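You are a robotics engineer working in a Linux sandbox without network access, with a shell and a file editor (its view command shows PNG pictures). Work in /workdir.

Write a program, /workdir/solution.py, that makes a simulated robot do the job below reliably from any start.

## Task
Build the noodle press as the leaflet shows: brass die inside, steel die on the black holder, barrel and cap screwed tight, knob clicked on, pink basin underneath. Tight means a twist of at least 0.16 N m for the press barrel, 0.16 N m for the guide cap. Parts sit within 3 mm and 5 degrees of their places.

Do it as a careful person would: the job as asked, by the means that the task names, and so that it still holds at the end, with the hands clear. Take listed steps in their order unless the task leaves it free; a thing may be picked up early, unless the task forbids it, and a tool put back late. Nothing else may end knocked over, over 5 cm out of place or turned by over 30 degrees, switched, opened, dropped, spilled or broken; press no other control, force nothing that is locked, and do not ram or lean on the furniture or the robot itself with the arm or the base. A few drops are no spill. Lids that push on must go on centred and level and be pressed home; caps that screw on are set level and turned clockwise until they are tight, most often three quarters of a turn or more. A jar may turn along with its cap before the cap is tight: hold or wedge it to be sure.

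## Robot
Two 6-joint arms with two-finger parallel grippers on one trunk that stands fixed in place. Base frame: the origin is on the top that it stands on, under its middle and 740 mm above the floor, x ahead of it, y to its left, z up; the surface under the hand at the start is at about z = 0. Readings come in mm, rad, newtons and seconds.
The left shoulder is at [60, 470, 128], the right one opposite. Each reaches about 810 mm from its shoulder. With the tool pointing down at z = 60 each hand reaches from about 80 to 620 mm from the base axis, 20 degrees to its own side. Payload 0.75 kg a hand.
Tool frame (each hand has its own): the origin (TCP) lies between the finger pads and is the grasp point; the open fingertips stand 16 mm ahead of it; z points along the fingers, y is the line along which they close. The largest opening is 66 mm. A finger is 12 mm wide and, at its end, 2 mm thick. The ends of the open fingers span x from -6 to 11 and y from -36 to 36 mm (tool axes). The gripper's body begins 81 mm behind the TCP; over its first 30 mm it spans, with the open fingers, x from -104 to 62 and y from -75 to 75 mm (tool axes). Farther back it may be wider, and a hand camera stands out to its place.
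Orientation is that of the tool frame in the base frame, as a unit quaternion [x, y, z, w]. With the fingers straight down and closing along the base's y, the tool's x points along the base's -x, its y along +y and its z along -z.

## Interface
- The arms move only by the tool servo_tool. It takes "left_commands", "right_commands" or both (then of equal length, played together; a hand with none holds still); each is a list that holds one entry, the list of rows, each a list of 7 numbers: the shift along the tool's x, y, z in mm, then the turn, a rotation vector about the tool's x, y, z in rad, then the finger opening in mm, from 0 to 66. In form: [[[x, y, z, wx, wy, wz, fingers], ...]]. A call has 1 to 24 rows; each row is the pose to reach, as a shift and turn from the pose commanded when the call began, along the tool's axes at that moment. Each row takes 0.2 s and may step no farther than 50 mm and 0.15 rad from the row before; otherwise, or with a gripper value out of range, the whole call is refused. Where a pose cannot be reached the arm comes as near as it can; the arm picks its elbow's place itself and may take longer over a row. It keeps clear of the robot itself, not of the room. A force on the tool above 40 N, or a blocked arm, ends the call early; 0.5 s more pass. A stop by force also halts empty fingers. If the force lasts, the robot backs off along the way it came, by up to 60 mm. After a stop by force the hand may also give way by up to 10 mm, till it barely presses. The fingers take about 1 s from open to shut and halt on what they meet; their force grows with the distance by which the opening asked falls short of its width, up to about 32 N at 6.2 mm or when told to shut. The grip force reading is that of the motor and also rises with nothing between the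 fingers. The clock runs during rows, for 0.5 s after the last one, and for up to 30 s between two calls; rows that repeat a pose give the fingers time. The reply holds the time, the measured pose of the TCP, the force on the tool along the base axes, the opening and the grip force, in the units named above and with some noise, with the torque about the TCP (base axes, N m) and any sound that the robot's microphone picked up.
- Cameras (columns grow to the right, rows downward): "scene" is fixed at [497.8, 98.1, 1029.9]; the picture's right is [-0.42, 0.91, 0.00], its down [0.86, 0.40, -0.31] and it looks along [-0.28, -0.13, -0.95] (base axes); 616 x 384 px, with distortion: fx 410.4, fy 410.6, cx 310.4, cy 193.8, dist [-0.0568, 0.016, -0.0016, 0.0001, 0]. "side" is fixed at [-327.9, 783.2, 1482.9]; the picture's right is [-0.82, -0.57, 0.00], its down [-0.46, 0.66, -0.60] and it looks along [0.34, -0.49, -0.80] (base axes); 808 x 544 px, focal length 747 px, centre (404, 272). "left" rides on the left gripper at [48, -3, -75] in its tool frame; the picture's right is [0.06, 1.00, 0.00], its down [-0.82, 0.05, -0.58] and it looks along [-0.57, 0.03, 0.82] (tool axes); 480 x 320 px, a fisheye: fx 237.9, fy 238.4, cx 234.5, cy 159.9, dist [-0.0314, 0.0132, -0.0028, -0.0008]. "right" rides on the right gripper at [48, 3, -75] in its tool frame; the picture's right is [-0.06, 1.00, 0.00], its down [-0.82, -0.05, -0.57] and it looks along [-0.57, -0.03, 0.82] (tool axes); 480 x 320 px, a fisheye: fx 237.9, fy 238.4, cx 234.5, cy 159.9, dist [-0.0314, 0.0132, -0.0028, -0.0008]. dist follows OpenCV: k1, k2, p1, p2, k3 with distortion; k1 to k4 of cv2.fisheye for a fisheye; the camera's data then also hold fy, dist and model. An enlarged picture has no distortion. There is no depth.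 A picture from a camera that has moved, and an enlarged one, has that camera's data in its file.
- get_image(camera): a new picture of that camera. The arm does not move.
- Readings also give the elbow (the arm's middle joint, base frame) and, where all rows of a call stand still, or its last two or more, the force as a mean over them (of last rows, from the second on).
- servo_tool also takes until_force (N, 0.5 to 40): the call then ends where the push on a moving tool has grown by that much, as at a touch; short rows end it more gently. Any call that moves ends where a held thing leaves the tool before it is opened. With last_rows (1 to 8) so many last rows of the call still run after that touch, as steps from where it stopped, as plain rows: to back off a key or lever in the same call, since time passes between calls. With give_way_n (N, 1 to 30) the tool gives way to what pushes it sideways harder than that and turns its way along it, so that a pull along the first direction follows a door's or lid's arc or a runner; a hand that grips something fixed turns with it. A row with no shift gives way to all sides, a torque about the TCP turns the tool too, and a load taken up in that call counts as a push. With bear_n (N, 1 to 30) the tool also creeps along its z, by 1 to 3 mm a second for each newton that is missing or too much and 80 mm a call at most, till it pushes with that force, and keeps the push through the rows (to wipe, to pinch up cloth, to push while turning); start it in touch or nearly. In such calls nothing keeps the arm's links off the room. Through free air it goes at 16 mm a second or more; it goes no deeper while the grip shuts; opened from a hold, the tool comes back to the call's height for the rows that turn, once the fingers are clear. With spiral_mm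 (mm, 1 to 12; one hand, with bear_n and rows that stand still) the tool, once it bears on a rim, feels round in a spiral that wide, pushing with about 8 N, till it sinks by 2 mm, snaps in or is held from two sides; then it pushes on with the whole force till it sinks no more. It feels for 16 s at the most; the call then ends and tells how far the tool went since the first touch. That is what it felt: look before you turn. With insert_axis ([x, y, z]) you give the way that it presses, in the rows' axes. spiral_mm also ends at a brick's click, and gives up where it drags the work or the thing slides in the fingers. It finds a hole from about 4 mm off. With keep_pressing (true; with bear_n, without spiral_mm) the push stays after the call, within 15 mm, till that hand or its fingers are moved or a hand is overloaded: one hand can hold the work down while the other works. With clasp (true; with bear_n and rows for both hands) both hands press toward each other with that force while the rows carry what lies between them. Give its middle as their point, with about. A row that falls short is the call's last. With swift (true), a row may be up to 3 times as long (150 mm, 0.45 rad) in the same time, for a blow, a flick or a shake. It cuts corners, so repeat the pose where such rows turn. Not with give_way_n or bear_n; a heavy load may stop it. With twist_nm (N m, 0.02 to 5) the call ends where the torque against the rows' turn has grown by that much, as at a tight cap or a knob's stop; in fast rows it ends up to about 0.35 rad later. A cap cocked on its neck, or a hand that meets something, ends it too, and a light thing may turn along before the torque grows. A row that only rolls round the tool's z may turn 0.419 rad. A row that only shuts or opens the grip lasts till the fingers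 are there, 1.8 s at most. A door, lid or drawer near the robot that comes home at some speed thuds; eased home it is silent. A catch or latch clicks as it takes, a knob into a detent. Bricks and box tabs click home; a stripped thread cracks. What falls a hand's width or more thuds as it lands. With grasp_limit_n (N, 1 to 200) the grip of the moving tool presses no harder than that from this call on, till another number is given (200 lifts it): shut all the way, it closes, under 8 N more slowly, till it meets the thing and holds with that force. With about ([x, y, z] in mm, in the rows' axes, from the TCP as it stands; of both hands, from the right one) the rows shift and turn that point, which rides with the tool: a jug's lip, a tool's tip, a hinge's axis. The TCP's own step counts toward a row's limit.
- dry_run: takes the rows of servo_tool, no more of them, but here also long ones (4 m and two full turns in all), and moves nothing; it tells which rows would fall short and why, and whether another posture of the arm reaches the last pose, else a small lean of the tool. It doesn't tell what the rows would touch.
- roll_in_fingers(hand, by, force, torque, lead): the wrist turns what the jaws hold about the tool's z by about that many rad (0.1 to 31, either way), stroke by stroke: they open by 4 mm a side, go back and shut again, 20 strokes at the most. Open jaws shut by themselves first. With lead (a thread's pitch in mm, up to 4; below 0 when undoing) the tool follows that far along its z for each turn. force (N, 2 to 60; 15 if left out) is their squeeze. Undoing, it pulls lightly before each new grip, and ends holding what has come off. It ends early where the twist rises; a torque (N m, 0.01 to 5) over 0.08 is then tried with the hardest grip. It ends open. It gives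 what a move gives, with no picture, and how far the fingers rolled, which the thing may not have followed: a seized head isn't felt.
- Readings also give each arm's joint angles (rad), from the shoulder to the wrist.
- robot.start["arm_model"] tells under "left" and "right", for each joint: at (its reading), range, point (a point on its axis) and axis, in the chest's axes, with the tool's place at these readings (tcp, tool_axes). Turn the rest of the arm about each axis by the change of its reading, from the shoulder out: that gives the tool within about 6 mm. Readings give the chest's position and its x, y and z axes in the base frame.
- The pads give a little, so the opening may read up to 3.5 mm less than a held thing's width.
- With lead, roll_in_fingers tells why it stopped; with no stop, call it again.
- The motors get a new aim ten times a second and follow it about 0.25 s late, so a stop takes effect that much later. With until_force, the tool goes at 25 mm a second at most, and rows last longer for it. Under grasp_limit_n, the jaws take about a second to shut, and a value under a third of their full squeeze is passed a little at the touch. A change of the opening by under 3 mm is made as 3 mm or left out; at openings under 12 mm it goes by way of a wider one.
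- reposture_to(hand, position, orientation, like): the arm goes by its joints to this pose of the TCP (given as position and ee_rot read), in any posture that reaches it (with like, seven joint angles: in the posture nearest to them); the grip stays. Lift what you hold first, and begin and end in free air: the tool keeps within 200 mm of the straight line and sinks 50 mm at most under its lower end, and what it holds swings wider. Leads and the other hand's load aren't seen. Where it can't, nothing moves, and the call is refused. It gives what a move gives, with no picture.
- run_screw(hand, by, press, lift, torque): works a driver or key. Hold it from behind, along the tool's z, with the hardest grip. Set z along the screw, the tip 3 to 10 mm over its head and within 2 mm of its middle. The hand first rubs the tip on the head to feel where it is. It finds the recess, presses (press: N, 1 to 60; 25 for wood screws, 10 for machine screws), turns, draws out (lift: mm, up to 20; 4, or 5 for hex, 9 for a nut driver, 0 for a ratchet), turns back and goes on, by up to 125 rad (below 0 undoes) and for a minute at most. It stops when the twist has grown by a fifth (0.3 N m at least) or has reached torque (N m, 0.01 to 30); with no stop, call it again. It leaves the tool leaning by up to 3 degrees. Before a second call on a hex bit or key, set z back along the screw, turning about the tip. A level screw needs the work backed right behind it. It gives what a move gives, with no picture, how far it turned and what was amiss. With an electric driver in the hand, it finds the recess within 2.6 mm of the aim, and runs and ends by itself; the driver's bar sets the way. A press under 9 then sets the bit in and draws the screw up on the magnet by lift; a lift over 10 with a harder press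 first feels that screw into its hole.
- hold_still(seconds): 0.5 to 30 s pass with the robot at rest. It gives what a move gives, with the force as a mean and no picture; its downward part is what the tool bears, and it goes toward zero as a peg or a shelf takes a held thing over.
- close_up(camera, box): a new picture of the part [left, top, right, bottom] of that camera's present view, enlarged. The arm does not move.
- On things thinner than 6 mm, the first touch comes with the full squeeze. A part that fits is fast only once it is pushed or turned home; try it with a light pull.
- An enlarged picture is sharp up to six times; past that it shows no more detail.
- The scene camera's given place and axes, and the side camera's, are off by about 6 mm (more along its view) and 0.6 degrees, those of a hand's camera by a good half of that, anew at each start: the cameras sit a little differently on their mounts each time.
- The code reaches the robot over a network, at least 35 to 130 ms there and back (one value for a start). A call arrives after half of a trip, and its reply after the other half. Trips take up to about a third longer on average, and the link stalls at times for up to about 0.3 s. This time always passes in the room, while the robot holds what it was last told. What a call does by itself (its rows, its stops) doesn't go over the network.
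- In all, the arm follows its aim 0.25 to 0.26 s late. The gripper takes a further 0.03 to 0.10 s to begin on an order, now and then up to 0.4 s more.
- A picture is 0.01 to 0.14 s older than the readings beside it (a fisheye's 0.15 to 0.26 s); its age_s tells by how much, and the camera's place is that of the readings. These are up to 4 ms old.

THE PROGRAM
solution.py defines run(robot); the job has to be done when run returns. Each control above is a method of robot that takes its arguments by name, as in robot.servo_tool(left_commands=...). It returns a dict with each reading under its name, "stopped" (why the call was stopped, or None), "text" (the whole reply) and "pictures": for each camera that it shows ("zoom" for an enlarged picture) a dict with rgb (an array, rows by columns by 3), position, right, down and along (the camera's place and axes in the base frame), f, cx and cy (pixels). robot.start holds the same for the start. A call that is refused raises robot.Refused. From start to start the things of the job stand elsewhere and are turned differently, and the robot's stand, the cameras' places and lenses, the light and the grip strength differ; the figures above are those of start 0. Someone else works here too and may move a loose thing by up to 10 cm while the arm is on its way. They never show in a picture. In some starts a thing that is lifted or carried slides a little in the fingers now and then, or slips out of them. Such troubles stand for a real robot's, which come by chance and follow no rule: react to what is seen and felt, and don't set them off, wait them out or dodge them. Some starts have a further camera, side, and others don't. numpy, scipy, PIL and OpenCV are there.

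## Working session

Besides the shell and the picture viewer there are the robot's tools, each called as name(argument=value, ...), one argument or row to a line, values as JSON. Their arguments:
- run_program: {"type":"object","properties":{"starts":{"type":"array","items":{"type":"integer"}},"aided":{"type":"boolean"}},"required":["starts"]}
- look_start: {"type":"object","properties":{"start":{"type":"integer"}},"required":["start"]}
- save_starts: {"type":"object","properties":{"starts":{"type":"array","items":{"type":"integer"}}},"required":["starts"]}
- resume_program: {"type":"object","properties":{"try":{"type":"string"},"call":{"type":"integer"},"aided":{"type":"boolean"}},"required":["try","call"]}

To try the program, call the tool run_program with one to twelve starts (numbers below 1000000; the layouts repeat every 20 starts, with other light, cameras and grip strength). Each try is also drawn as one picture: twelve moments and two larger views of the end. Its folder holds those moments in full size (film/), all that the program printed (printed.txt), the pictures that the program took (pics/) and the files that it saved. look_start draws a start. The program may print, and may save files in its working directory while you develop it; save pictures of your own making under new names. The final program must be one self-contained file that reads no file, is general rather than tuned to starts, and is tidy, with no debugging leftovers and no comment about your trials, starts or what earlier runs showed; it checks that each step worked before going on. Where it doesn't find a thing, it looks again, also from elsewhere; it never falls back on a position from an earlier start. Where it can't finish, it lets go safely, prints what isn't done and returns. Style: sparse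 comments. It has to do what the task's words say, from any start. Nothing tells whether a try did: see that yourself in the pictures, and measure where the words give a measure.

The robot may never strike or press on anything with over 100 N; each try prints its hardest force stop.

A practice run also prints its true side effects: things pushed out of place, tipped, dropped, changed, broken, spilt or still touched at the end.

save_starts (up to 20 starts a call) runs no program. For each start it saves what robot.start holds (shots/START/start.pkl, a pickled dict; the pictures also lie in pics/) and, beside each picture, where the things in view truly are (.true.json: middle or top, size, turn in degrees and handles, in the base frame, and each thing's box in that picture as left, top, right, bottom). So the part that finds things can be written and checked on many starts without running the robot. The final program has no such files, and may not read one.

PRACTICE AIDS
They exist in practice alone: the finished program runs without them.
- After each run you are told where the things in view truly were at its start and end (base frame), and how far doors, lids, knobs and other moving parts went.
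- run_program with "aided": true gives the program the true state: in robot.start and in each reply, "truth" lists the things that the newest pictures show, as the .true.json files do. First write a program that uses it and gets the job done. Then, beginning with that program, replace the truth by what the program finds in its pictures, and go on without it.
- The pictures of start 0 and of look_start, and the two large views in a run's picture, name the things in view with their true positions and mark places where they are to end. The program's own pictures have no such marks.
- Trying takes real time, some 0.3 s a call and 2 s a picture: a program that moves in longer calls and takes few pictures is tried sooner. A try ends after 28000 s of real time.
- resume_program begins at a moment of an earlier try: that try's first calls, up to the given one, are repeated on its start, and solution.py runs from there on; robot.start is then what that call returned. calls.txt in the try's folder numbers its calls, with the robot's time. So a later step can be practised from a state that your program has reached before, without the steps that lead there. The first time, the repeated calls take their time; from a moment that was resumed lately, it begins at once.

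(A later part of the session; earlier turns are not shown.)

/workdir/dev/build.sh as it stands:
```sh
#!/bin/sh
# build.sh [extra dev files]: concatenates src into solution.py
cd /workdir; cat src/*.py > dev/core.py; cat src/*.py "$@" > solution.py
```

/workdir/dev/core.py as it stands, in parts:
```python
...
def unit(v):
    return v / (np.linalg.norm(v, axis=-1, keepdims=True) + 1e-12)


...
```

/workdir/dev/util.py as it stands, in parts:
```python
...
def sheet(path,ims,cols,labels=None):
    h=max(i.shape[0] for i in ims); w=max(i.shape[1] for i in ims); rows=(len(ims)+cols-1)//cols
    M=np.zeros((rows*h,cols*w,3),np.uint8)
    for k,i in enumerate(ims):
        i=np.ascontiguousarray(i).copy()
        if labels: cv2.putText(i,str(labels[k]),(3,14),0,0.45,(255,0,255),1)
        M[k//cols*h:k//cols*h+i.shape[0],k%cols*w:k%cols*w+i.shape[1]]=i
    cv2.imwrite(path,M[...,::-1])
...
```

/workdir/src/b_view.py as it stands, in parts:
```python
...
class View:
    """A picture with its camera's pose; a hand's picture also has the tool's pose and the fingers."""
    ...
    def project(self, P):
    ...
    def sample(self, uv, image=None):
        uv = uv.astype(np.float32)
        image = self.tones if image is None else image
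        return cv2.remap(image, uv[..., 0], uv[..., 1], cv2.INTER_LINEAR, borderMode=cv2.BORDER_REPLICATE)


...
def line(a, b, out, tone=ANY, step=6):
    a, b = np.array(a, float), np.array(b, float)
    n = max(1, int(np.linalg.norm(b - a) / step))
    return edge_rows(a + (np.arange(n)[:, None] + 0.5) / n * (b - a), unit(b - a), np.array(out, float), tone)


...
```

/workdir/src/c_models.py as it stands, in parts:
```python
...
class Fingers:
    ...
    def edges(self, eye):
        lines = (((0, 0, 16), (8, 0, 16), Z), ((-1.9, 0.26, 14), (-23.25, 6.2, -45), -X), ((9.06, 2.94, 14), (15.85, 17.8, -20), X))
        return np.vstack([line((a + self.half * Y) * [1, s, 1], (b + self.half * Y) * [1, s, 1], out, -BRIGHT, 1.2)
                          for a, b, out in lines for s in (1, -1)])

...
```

```bash
cd /workdir && sed -i 's/((-1.9, 0.26, 14), (-23.25, 6.2, -45), -X), ((9.06, 2.94, 14), (15.85, 17.8, -20), X)/((-2.05, 0.26, 14), (-23.33, 6.2, -45), -X), ((8.86, 3, 14), (15.7, 17.9, -20), X)/' src/c_models.py && dev/build.sh && python3 dev/c1.py 2>/dev/null | cut -c1-16,52-
cat > dev/m1.py <<'E'
from util import *
data=pickle.load(open('dev/views.pkl','rb'))
# rectify oblique zooms on the vertical plane through the part's axis
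name=sys.argv[1]; h=float(sys.argv[2]); H=float(sys.argv[3]); ims=[]; k=480/max(2*h,H+16)
for d,T,S,shift,views in data:
    V=[View(p,Tc) for n,s,p,Tc,tool in views if n==name and 'model' not in p or n==name and p.get('model')!='fisheye']
    if len(V)<2: continue
    c=np.array(T[name]['centre'])*[1,1,0]+shift*[1,1,0]; v=V[-1]; u=unit(np.cross(c-v.eye,Z))
    a,z=np.meshgrid(np.arange(-h,h,1/k),np.arange(H+8,-8,-1/k)); im=v.sample(v.project(c+a[...,None]*u+z[...,None]*Z),v.rgb)
    for zz in range(0,int(H)+1,10): cv2.line(im,(0,int((H+8-zz)*k)),(12,int((H+8-zz)*k)),(0,255,0),1)
    ims.append(im)
sheet('v/a.png',ims[:6],3)
E
python3 dev/m1.py "wooden knob" 32 45
```

```text
start10 r True T8  0.04] pre [6.3 3.4 1.1 2.2 1.2 0.3] rms [0.15 0.4  0.07] mount [ 0.55 -0.21  0.26] [-0.08 -0.   -0.01] zoom [ 0.41  0.13 -0.97]
start10 l True T2  0.21] pre [15.2  3.6  4.2  2.   1.5  0.8] rms [0.2  0.42 0.31] mount [-1.81 -0.38 -0.72] [-0.05 -0.37  0.01] zoom [0.05 0.45 0.19]
start13 r True T1  0.01] pre [8.5 7.5 8.5 0.6 2. ] rms [0.77 0.77 0.63] mount [-0.12  0.05 -0.42] [ 0.35 -0.02 -0.02] zoom nan
start13 l True T2 -0.07] pre [29.9  2.3  1.9  1.2  2.8  1.1] rms [0.27 0.37 0.46] mount [ 0.56 -0.95 -0.51] [ 0.06 -0.18  0.03] zoom [0.05 0.8  0.1 ]
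start19 r True T4  0.05] pre [7.  3.2 2.  1.2 1.1 1.2] rms [0.39 0.18 0.19] mount [1.02 0.71 0.14] [ 0.13 -0.17 -0.04] zoom [ 0.17 -0.25  0.28]
start19 l True T8  0.21] pre [26.2  4.6  4.4  2.2  3.3  1.4] rms [0.68 0.43 1.25] mount [ 1.63  1.01 -0.63] [ 0.05 -0.1  -0.02] zoom [ 1.76  0.07 -0.74]
_start2 r True T5 -0.  ] pre [5.4 2.9 2.7 0.4 0.6 1. ] rms [0.23 0.26 0.27] mount [0.15 0.76 0.03] [-0.19 -0.07 -0.01] zoom [ 0.58  0.32 -0.59]
_start2 l True T3  0.1 ] pre [21.3  4.   3.6  1.2  1.3  1. ] rms [0.42 0.44 0.21] mount [0.47 1.57 0.09] [ 0.06 -0.19  0.  ] zoom [-0.25  0.45 -0.13]
_start4 r True T5 -0.09] pre [5.5 4.3 4.7 1.7 1.9 1.2] rms [0.63 0.35 0.81] mount [-0.52  0.78 -0.55] [ 0.29 -0.1  -0.01] zoom [ 0.19 -0.1  -0.18]
_start4 l True T5  0.01] pre [12.   3.6  2.8  4.1  0.5  1. ] rms [0.63 0.31 0.61] mount [-1.31  0.7  -0.86] [-0.04 -0.14  0.  ] zoom [-0.19  0.16 -0.14]
_start7 r True T6  0.09] pre [11.4  3.9  2.2  0.9  0.5  0.6] rms [0.27 0.33 0.13] mount [-0.49 -0.1  -0.15] [ 0.08 -0.16 -0.01] zoom [ 0.44  0.03 -0.34]
_start7 l True T2  0.05] pre [44.1  4.4  2.7  0.7  1.   0.4] rms [0.17 0.2  0.31] mount [-1.57  0.68 -0.24] [ 0.15 -0.17 -0.01] zoom [0.11 0.09 0.05]Traceback (most recent call last):
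  File "/workdir/dev/m1.py", line 12, in <module>
    sheet('v/a.png',ims[:6],3)
    ~~~~~^^^^^^^^^^^^^^^^^^^^^
  File "/workdir/dev/util.py", line 18, in sheet
    h=max(i.shape[0] for i in ims); w=max(i.shape[1] for i in ims); rows=(len(ims)+cols-1)//cols
ValueError: max() iterable argument is empty
```

View /workdir/v/a.png

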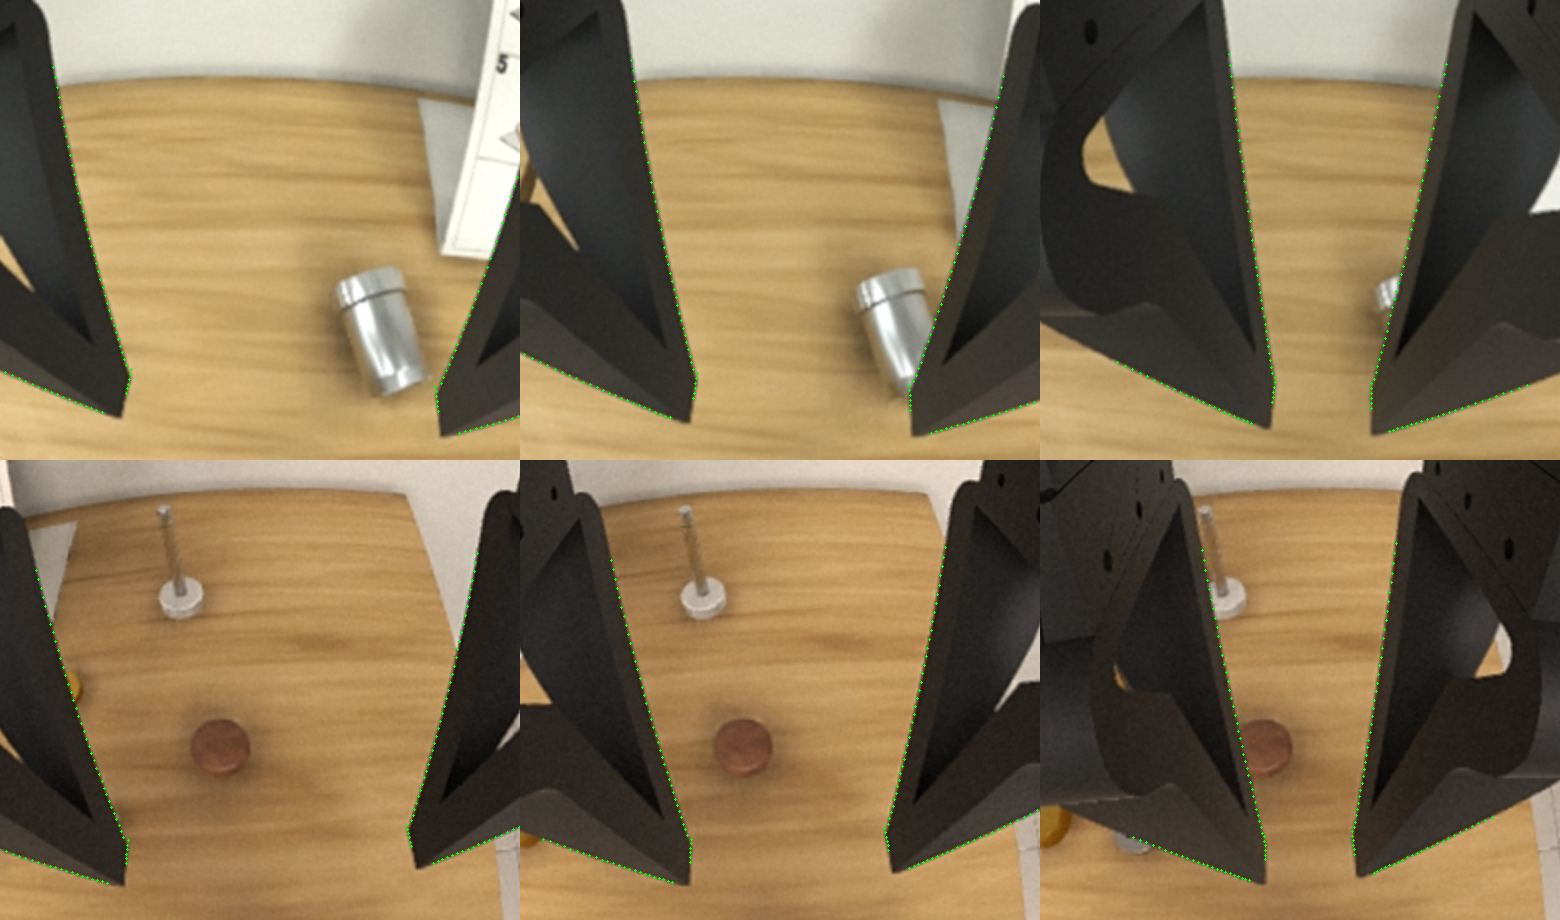

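```bash
cd /workdir && ls -la . dev src && cat src/a_geom.py
```

```text
.:
total 72
drwxr-xr-x  9 agent agent  4096 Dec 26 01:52 .
drwxr-xr-x 22 root  root   4096 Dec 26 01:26 ..
drwxr-xr-x  2 agent agent  4096 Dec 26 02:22 dev
drwxr-xr-x  2 agent agent  4096 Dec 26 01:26 pics
drwxr-xr-x 53 agent agent  4096 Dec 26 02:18 runs
drwxr-xr-x 22 agent agent  4096 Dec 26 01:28 shots
-rw-r--r--  1 agent agent 29772 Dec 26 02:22 solution.py
drwxr-xr-x  2 agent agent  4096 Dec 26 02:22 src
drwxr-xr-x  3 agent agent  4096 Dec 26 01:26 start0
drwxr-xr-x  2 agent agent  4096 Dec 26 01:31 v

dev:
total 91932
drwxr-xr-x 2 agent agent     4096 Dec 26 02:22 .
drwxr-xr-x 9 agent agent     4096 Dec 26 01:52 ..
-rwxr-xr-x 1 agent agent      147 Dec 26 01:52 build.sh
-rw-r--r-- 1 agent agent     1466 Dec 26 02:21 c1.py
-rw-r--r-- 1 agent agent     1112 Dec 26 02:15 calls.py
-rw-r--r-- 1 agent agent    29772 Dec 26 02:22 core.py
-rw-r--r-- 1 agent agent     1148 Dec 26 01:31 e1.py
-rw-r--r-- 1 agent agent     1970 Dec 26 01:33 e2.py
-rw-r--r-- 1 agent agent     1031 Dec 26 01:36 e3.py
-rw-r--r-- 1 agent agent     1939 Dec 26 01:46 e4.py
-rw-r--r-- 1 agent agent      945 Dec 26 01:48 e5.py
-rw-r--r-- 1 agent agent     3328 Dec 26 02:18 e6.py
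-rw-r--r-- 1 agent agent      853 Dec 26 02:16 e7.py
-rw-r--r-- 1 agent agent      987 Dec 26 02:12 f1.py
-rw-r--r-- 1 agent agent     2847 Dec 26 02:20 f2.py
-rw-r--r-- 1 agent agent      659 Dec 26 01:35 g1.py
-rw-r--r-- 1 agent agent      718 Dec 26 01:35 g2.py
-rw-r--r-- 1 agent agent     1075 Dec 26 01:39 g3.py
-rw-r--r-- 1 agent agent     1183 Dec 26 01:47 g4.py
-rw-r--r-- 1 agent agent     1184 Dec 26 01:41 h1.py
-rw-r--r-- 1 agent agent   476131 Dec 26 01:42 h2.pkl
-rw-r--r-- 1 agent agent     2662 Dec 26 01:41 h2.py
-rw-r--r-- 1 agent agent      591 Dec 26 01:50 kin.py
-rw-r--r-- 1 agent agent    23191 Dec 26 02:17 layouts.pkl
-rw-r--r-- 1 agent agent     2529 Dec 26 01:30 lib0.py
-rw-r--r-- 1 agent agent      767 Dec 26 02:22 m1.py
-rw-r--r-- 1 agent agent      636 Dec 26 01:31 mont.py
-rw-r--r-- 1 agent agent      171 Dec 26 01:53 prof.py
-rw-r--r-- 1 agent agent      726 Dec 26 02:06 rec.py
-rw-r--r-- 1 agent agent     5869 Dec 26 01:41 stand.py
-rw-r--r-- 1 agent agent      666 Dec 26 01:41 standD.pkl
-rw-r--r-- 1 agent agent      418 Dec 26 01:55 t1.py
-rw-r--r-- 1 agent agent      619 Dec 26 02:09 t2.py
-rw-r--r-- 1 agent agent      383 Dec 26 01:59 t3.py
-rw-r--r-- 1 agent agent      584 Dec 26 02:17 t4.py
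-rw-r--r-- 1 agent agent     2642 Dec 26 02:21 util.py
-rw-r--r-- 1 agent agent 93456349 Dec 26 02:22 views.pkl
-rw-r--r-- 1 agent agent     1833 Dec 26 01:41 vis0.py

src:
total 44
drwxr-xr-x 2 agent agent  4096 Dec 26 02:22 .
drwxr-xr-x 9 agent agent  4096 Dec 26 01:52 ..
-rw-r--r-- 1 agent agent  2814 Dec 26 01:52 a_geom.py
-rw-r--r-- 1 agent agent  9399 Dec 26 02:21 b_view.py
-rw-r--r-- 1 agent agent  2913 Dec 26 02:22 c_models.py
-rw-r--r-- 1 agent agent 14646 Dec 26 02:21 d_arm.py
"""Builds the rice noodle press: basin, two dies, barrel, plunger, cap and knob. Units: mm, rad, N."""
import cv2
import numpy as np
from scipy.ndimage import gaussian_filter1d
from scipy.spatial.transform import Rotation

X, Y, Z = np.eye(3)
DEG = np.pi / 180


class Trouble(Exception):
    """A step did not go as planned."""


# ---------------------------------------------------------------- geometry

def unit(v):
    return v / (np.linalg.norm(v, axis=-1, keepdims=True) + 1e-12)


def rot(v):
    return cv2.Rodrigues(np.asarray(v, float))[0]


def rotvec(R):
    return Rotation.from_matrix(R[:3, :3]).as_rotvec()


def frame(p=(0, 0, 0), R=np.eye(3)):
    T = np.eye(4)
    T[:3, :3], T[:3, 3] = R, p
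    return T


def inv(T):
    return frame(-T[:3, :3].T @ T[:3, 3], T[:3, :3].T)


def carry(T, P):
    return np.asarray(P, float) @ T[:3, :3].T + T[:3, 3]


def shifted(T, d):
    return frame(d) @ T


def turned(T, w, about):
    R = rot(w)
    return frame(about - R @ about, R) @ T


def swing(a, b):
    """The shortest rotation vector from direction a to direction b."""
    n = np.cross(a, b)
    return unit(n) * np.arctan2(np.linalg.norm(n), np.dot(a, b))


def tilt(T):
    return np.arccos(np.clip(T[2, 2], -1, 1))


def wrap(a):
    return (a + np.pi) % (2 * np.pi) - np.pi


def heading(a):
    return np.array([np.cos(a), np.sin(a), 0])


# Solids are functions that give the signed distance of points.

def cylinder(T, r, z0, z1, r1=None):
    Ti, r1 = inv(T), r if r1 is None else r1

    def distance(P):
        Q = carry(Ti, P)
        k = np.clip((Q[..., 2] - z0) / (z1 - z0), 0, 1)
        a = np.hypot(Q[..., 0], Q[..., 1]) - (r + k * (r1 - r))
        b = np.maximum(z0 - Q[..., 2], Q[..., 2] - z1)
        return np.hypot(np.maximum(a, 0), np.maximum(b, 0)) + np.minimum(np.maximum(a, b), 0)
    return distance


def box(T, low, high):
    Ti, low, high = inv(T), np.array(low), np.array(high)

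    def distance(P):
        Q = carry(Ti, P)
        d = np.maximum(low - Q, Q - high)
        return np.linalg.norm(np.maximum(d, 0), axis=-1) + np.minimum(d.max(-1), 0)
    return distance


def convex(T, faces):
    """Faces are pairs of a point and an outward normal."""
    Ti = inv(T)
    N = unit(np.array([n for _, n in faces], float))
    D = (N * np.array([p for p, _ in faces])).sum(1)
    return lambda P: (carry(Ti, P) @ N.T - D).max(-1)


def distance(solids, P):
    d = np.full(np.shape(P)[:-1], 1e3)
    for solid in solids:
        d = np.minimum(d, solid(P))
    return d


def hidden(solids, P, eye, margin):
    way = eye - P
    length = np.linalg.norm(way, axis=1, keepdims=True)
    steps = np.minimum(1.5 + 400 * np.linspace(0, 1, 70) ** 1.6, length - 15)
    return distance(solids, P[:, None] + unit(way)[:, None] * steps[..., None]).min(1) < margin
```

```bash
cd /workdir && cat src/b_view.py src/c_models.py
```

```text
# ---------------------------------------------------------------- pictures

def camera_frame(pic):
    return frame(pic["position"], Rotation.from_matrix(np.array([pic["right"], pic["down"], pic["along"]]).T).as_matrix())


class View:
    """A picture with its camera's pose; a hand's picture also has the tool's pose and the fingers."""

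    def __init__(self, pic, T=None, tool=None, fingers=()):
        self.pic, self.rgb, self.tool, self.fingers = pic, pic["rgb"], tool, list(fingers)
        self.T = camera_frame(pic) if T is None else T
        self.size = np.array(self.rgb.shape[1::-1])
        log = np.log(self.rgb.astype(np.float32) + 12)
        self.tones = np.dstack([log.mean(2), log[..., 0] - log[..., 1], log[..., 1] - log[..., 2]])

    @property
    def eye(self):
        return self.T[:3, 3]

    def project(self, P):
        pic = self.pic
        x, y, z = np.moveaxis(carry(inv(self.T), P), -1, 0)
        if pic.get("model") == "fisheye":
            r = np.hypot(x, y) + 1e-9
            t = np.minimum(np.arctan2(r, z), 1.6)
            k = t * np.polyval([*pic["dist"][::-1], 1], t * t) / r
            x, y = x * k, y * k
        else:
            x, y = np.clip(x / np.maximum(z, 1), -9, 9), np.clip(y / np.maximum(z, 1), -9, 9)
            if pic.get("model") == "radial":
                k1, k2, p1, p2, k3 = pic["dist"]
                r2 = np.minimum(x * x + y * y, 2)
                k = np.polyval([k3, k2, k1, 1], r2)
                x, y = (x * k + 2 * p1 * x * y + p2 * (r2 + 2 * x * x),
                        y * k + 2 * p2 * x * y + p1 * (r2 + 2 * y * y))
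        return np.stack([pic["f"] * x + pic["cx"], pic.get("fy", pic["f"]) * y + pic["cy"]], -1) - 0.5

    def inside(self, uv, border=3):
        ok = ((uv >= border) & (uv <= self.size - 1 - border)).all(-1)
        if self.pic.get("model") == "fisheye":
            ok &= np.hypot(*np.moveaxis(uv - self.size / 2, -1, 0)) < 0.485 * self.size[0] - border
        return ok

    def scale(self, P):
        """Pixels per mm at a point."""
        across = unit(np.cross(P - self.eye, self.T[:3, 1]))
        return float(np.linalg.norm(self.project(P + across) - self.project(P)))

    def sample(self, uv, image=None):
        uv = uv.astype(np.float32)
        image = self.tones if image is None else image
        return cv2.remap(image, uv[..., 0], uv[..., 1], cv2.INTER_LINEAR, borderMode=cv2.BORDER_REPLICATE)


# An edge model is an array of rows: point, tangent, outward direction, and the weights of the three
# tones (bright, red, warm) that are higher inside. With no weights any contrast counts.
ANY = np.zeros(3)
BRIGHT, RED, WARM = np.eye(3)


def edge_rows(P, tangent, out, tone):
    return np.hstack([P, *(np.broadcast_to(a, P.shape) for a in (tangent, out, tone))])


def ring(centre, r, tone=ANY, n=60):
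    a = (np.arange(n) + 0.5) * 2 * np.pi / n
    out = np.stack([np.cos(a), np.sin(a), 0 * a], 1)
    return edge_rows(np.asarray(centre) + r * out, np.cross(Z, out), out, tone)


def line(a, b, out, tone=ANY, step=6):
    a, b = np.array(a, float), np.array(b, float)
    n = max(1, int(np.linalg.norm(b - a) / step))
    return edge_rows(a + (np.arange(n)[:, None] + 0.5) / n * (b - a), unit(b - a), np.array(out, float), tone)


def facing(E, eye):
    return ((eye - E[:, :3]) * E[:, 6:9]).sum(1) > 0


def lathe(profile, eye, creases=(), tone=ANY, centre=(0, 0, 0), step=2.2):
    """The outline of a convex turned shape, (r, z) from top to bottom, and the listed creases."""
    eye = eye - centre
    profile = np.array(profile, float)
    d = np.diff(profile, axis=0)
    normals = np.vstack([[0, 1], unit(np.stack([-d[:, 1], d[:, 0]], 1)), [0, -1]])
    n = int(np.clip(2 * np.pi * profile[:, 0].max() / step, 16, 110))
    parts = []
    for i, (r, z) in enumerate(profile):
        E = ring((0, 0, z), r, tone, n)
        sight = eye - E[:, :3]
        sight = np.stack([(sight * E[:, 6:9]).sum(1), sight[:, 2]], 1)
        above, below = sight @ normals[i] > 0, sight @ normals[i + 1] > 0
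        mean = normals[i] + normals[i + 1]
        E[:, 6:9] = E[:, 6:9] * mean[0] + Z * mean[1]
        E[above & below, 9:] = 0
        parts.append(E[(above != below) | (above & below & (i in creases))])
    far, bearing = np.hypot(*eye[:2]) + 1e-6, np.arctan2(eye[1], eye[0])
    for (r0, z0), (r1, z1), (nr, nz) in zip(profile, profile[1:], normals[1:]):
        c = (r0 - nz / max(nr, 1e-6) * (eye[2] - z0)) / far
        if abs(c) < 1 and np.hypot(r1 - r0, z1 - z0) > step:
            for side in (1, -1):
                u = heading(bearing + side * np.arccos(c))
                parts.append(line(u * r0 + Z * z0, u * r1 + Z * z1, u * nr + Z * nz, tone, step))
    E = np.vstack(parts)
    E[:, :3] += centre
    return E


def image_edges(view, E, T):
    P = carry(T, E[:, :3])
    uv = view.project(P)
    along = unit(view.project(P + 0.2 * E[:, 3:6] @ T[:3, :3].T) - uv)
    normal = along[:, ::-1] * [1, -1]
    outward = ((view.project(P + 0.2 * E[:, 6:9] @ T[:3, :3].T) - uv) * normal).sum(1)
    return P, uv, along, normal * np.where(outward < 0, -1, 1)[:, None]


def contrast(drop, tone):
    signed = np.abs(tone).sum(-1) > 0
    return np.where(signed, (drop * tone).sum(-1), np.linalg.norm(drop, axis=-1))


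def seek_edges(view, E, T, reach):
    """For each model point: how far along its normal the picture's edge lies, and whether there is one."""
    P, uv, along, normal = image_edges(view, E, T)
    s = np.arange(-reach - 3, reach + 3.01, 0.5)
    grid = uv[:, None] + s[:, None] * normal[:, None]
    tones = sum(view.sample(grid + k * along[:, None]) for k in (-2, -1, 0, 1, 2)) / 5
    score = contrast(-2 * gaussian_filter1d(tones, 1.8, axis=1, order=1), E[:, None, 9:])
    a, b, c = score[:, :-2], score[:, 1:-1], score[:, 2:]
    s = s[1:-1]
    peak = (b >= a) & (b > c) & (b > 0.014) & (np.abs(s) <= reach)
    best = (np.sqrt(b * peak) * np.exp(-(s / reach) ** 2)).argmax(1)
    k = np.arange(len(E)), best
    offset = s[best] + 0.25 * (a[k] - c[k]) / np.minimum(a[k] - 2 * b[k] + c[k], -1e-9)
    return P, uv, normal, np.where(peak[k], offset, 0), peak[k] * np.clip(b[k] / 0.05, 0, 1)


def visible_edges(view, model, T, others):
    eye = carry(inv(T), view.eye)
    E = model.edges(eye)
    P = carry(T, E[:, :3])
    keep = view.inside(view.project(P))
    keep[keep] = ~hidden(model.solids(T), P[keep], view.eye, -0.7)
    keep[keep] = ~hidden([*others, *view.fingers], P[keep], view.eye, 0.8)
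    return E[keep]


def slide(view, model, T, others, reach):
    """Shifts a model across the line of sight, by up to reach mm, to where its edges match best."""
    E = visible_edges(view, model, T, others)
    if len(E) < 12:
        return T, 0.0
    P, uv, _, normal = image_edges(view, E, T)
    middle = P.mean(0)
    pixels = reach * view.scale(middle)
    step = max(1.0, pixels / 16)
    soft = cv2.GaussianBlur(view.tones, (0, 0), 0.8 * step)
    a = np.arange(-pixels, pixels + 0.01, step)
    shifts = np.stack(np.meshgrid(a, a), -1).reshape(-1, 2)
    at = uv + shifts[:, None]
    drop = view.sample(at - step * normal, soft) - view.sample(at + step * normal, soft)
    score = (np.tanh(contrast(drop, E[:, 9:]) / 0.2) * view.inside(at)).mean(1)
    best = (score - 0.03 * (shifts ** 2).sum(1) / pixels ** 2).argmax()
    sight = unit(middle - view.eye)
    across = unit(np.cross(view.T[:3, 1], sight))
    plane = np.array([across, np.cross(sight, across)])
    J = view.project(middle + plane) - view.project(middle)
    return shifted(T, np.linalg.solve(J.T, shifts[best]) @ plane), float(score[best])


def fit(views, model, T, spread, reaches, others=(), axes=np.eye(3), prior=None):
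    """Fits a model's edges to pictures. spread (mm, rad, along axes) tells how far it may lie from
    the prior. Returns the pose and the share of the edges that match."""
    prior = T if prior is None else prior
    spread = np.array(spread, float)
    share = 0.0
    for reach in reaches:
        pivot = carry(T, model.middle)
        rows, gaps, weights = [], [], []
        for view in views:
            E = visible_edges(view, model, T, others)
            if len(E) < 4:
                continue
            scale = view.scale(carry(T, E[:, :3].mean(0)))
            pixels = max(2.0, reach * scale)
            P, uv, normal, offset, found = seek_edges(view, E, T, pixels)
            G = np.stack([((view.project(P + 0.1 * e) - uv) * normal).sum(1) * 10 for e in np.eye(3)], 1)
            rows.append(np.hstack([G @ axes, np.cross(P - pivot, G) @ axes]))
            gaps.append(offset)
            weights.append(np.stack([found, np.full(len(E), max(0.5, pixels / 5)), np.full(len(E), max(0.9, 0.3 * scale))], 1))
        if sum(map(len, gaps)) < 20:
            return T, 0.0
        J, gap, (found, soft, near) = np.vstack(rows), np.concatenate(gaps), np.vstack(weights).T
        off = np.r_[(pivot - carry(prior, model.middle)) @ axes, rotvec(T @ inv(prior)) @ axes]
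        x = np.zeros(6)
        for widen in (3, 2, 1.4, 1, 1, 1):
            w = 0.25 * found / soft ** 2 / (1 + ((gap - J @ x) / (soft * widen)) ** 2) ** 2
            x = np.linalg.solve((J.T * w) @ J + np.diag(spread ** -2.0), (J.T * w) @ gap - off / spread ** 2)
        T = shifted(turned(T, axes @ x[3:], pivot), axes @ x[:3])
        share = float(((found > 0) & (np.abs(gap - J @ x) < near)).mean())
    return T, share


# ---------------------------------------------------------------- models

ORIGIN = np.eye(4)
NECK, HOLDER = np.array([0, 0, 93.0]), np.array([35, -108, 18.0])


class Stand:
    """The origin lies on the table, under the neck."""
    middle = np.array([10, -20, 40.0])

    def edges(self, eye):
        parts = []
        for (x0, x1, y0, y1), tone in (((-99.8, 119.7, -139.6, 84.8), -RED - WARM), ((-65, -45, -130, -70), BRIGHT)):
            for a, b, out in (((x0, y0), (x0, y1), -X), ((x1, y0), (x1, y1), X), ((x0, y0), (x1, y0), -Y), ((x0, y1), (x1, y1), Y)):
                E = line((*a, 4), (*b, 4), out, tone, 8)
                parts.append(E if tone is BRIGHT else E[~facing(E, eye)])
        disc = lathe([(36.7, 84), (36.7, 75.7)], eye, tone=RED, step=3.5)
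        neck = ring((0, 0, 93), 20.9, -RED, 40)
        parts += [disc[disc[:, 0] < 24], neck[~facing(neck, eye)],
                  lathe([(20.7, 18), (20.7, 4)], eye, tone=-BRIGHT, centre=HOLDER * [1, 1, 0], step=4)]
        arm = [line((105.2, -33.5, 84), (105.2, 33.5, 84), X, RED)]
        for s in (1, -1):
            arm += [line((82, 33.5 * s, 84), (30, 22 * s, 84), (-0.2, s, 0), RED, 5), line((82, 33.5 * s, 84), (105, 33.5 * s, 84), s * Y, RED, 5)]
        return np.vstack(parts + [E[~facing(E, eye)] for E in arm])

    def solids(self, T):
        return [box(T, (-100, -140, 0), (120, 85, 4)), box(T, (79, -34, 0), (105.3, 34, 84)),
                convex(T, [((0, 0, 84), Z), ((0, 0, 75.7), -Z), ((0, 0, 0), -X), ((82, 0, 0), X),
                           ((30, 22, 0), (-0.223, 1, 0)), ((30, -22, 0), (-0.223, -1, 0))]),
                cylinder(T, 36.7, 75.7, 84), cylinder(T, 21, 84, 93), cylinder(T @ frame(HOLDER), 20.8, -14, 0),
                cylinder(T @ frame((42, 47.5, 0)), 4.5, 0, 19), cylinder(T @ frame((42, -47.5, 0)), 4.5, 0, 19)]


class Fingers:
    """In the tool's frame."""
    middle = np.zeros(3)

    def __init__(self, width):
        self.half = width / 2

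    def edges(self, eye):
        lines = (((0, 0, 16), (8, 0, 16), Z), ((-2.05, 0.26, 14), (-23.33, 6.2, -45), -X), ((8.86, 3, 14), (15.7, 17.9, -20), X))
        return np.vstack([line((a + self.half * Y) * [1, s, 1], (b + self.half * Y) * [1, s, 1], out, -BRIGHT, 1.2)
                          for a, b, out in lines for s in (1, -1)])

    def solids(self, T):
        return []

    def shape(self, T):
        return [box(T, (-110, -80, -150), (30, 80, -62)),
                *(convex(T, [((0, 0, 16.5), Z), ((0, 0, -85), -Z), ((-1.7, 0, 16), (-1, 0, 0.36)), ((10, 0, 16), (1, 0, 0.2)),
                             ((0, s * self.half, 16), (0, -s, -0.08)), ((0, s * (self.half + 2.5), 16), (0, s, 0.46))]) for s in (1, -1))]


def robot_solids():
    return [cylinder(ORIGIN, 48, -5, 115), cylinder(ORIGIN, 24, 0, 1000),
            *(cylinder(frame((60, y, 0)), r, -5, z) for y in (470, -470) for r, z in ((100, 20), (62, 165)))]
```

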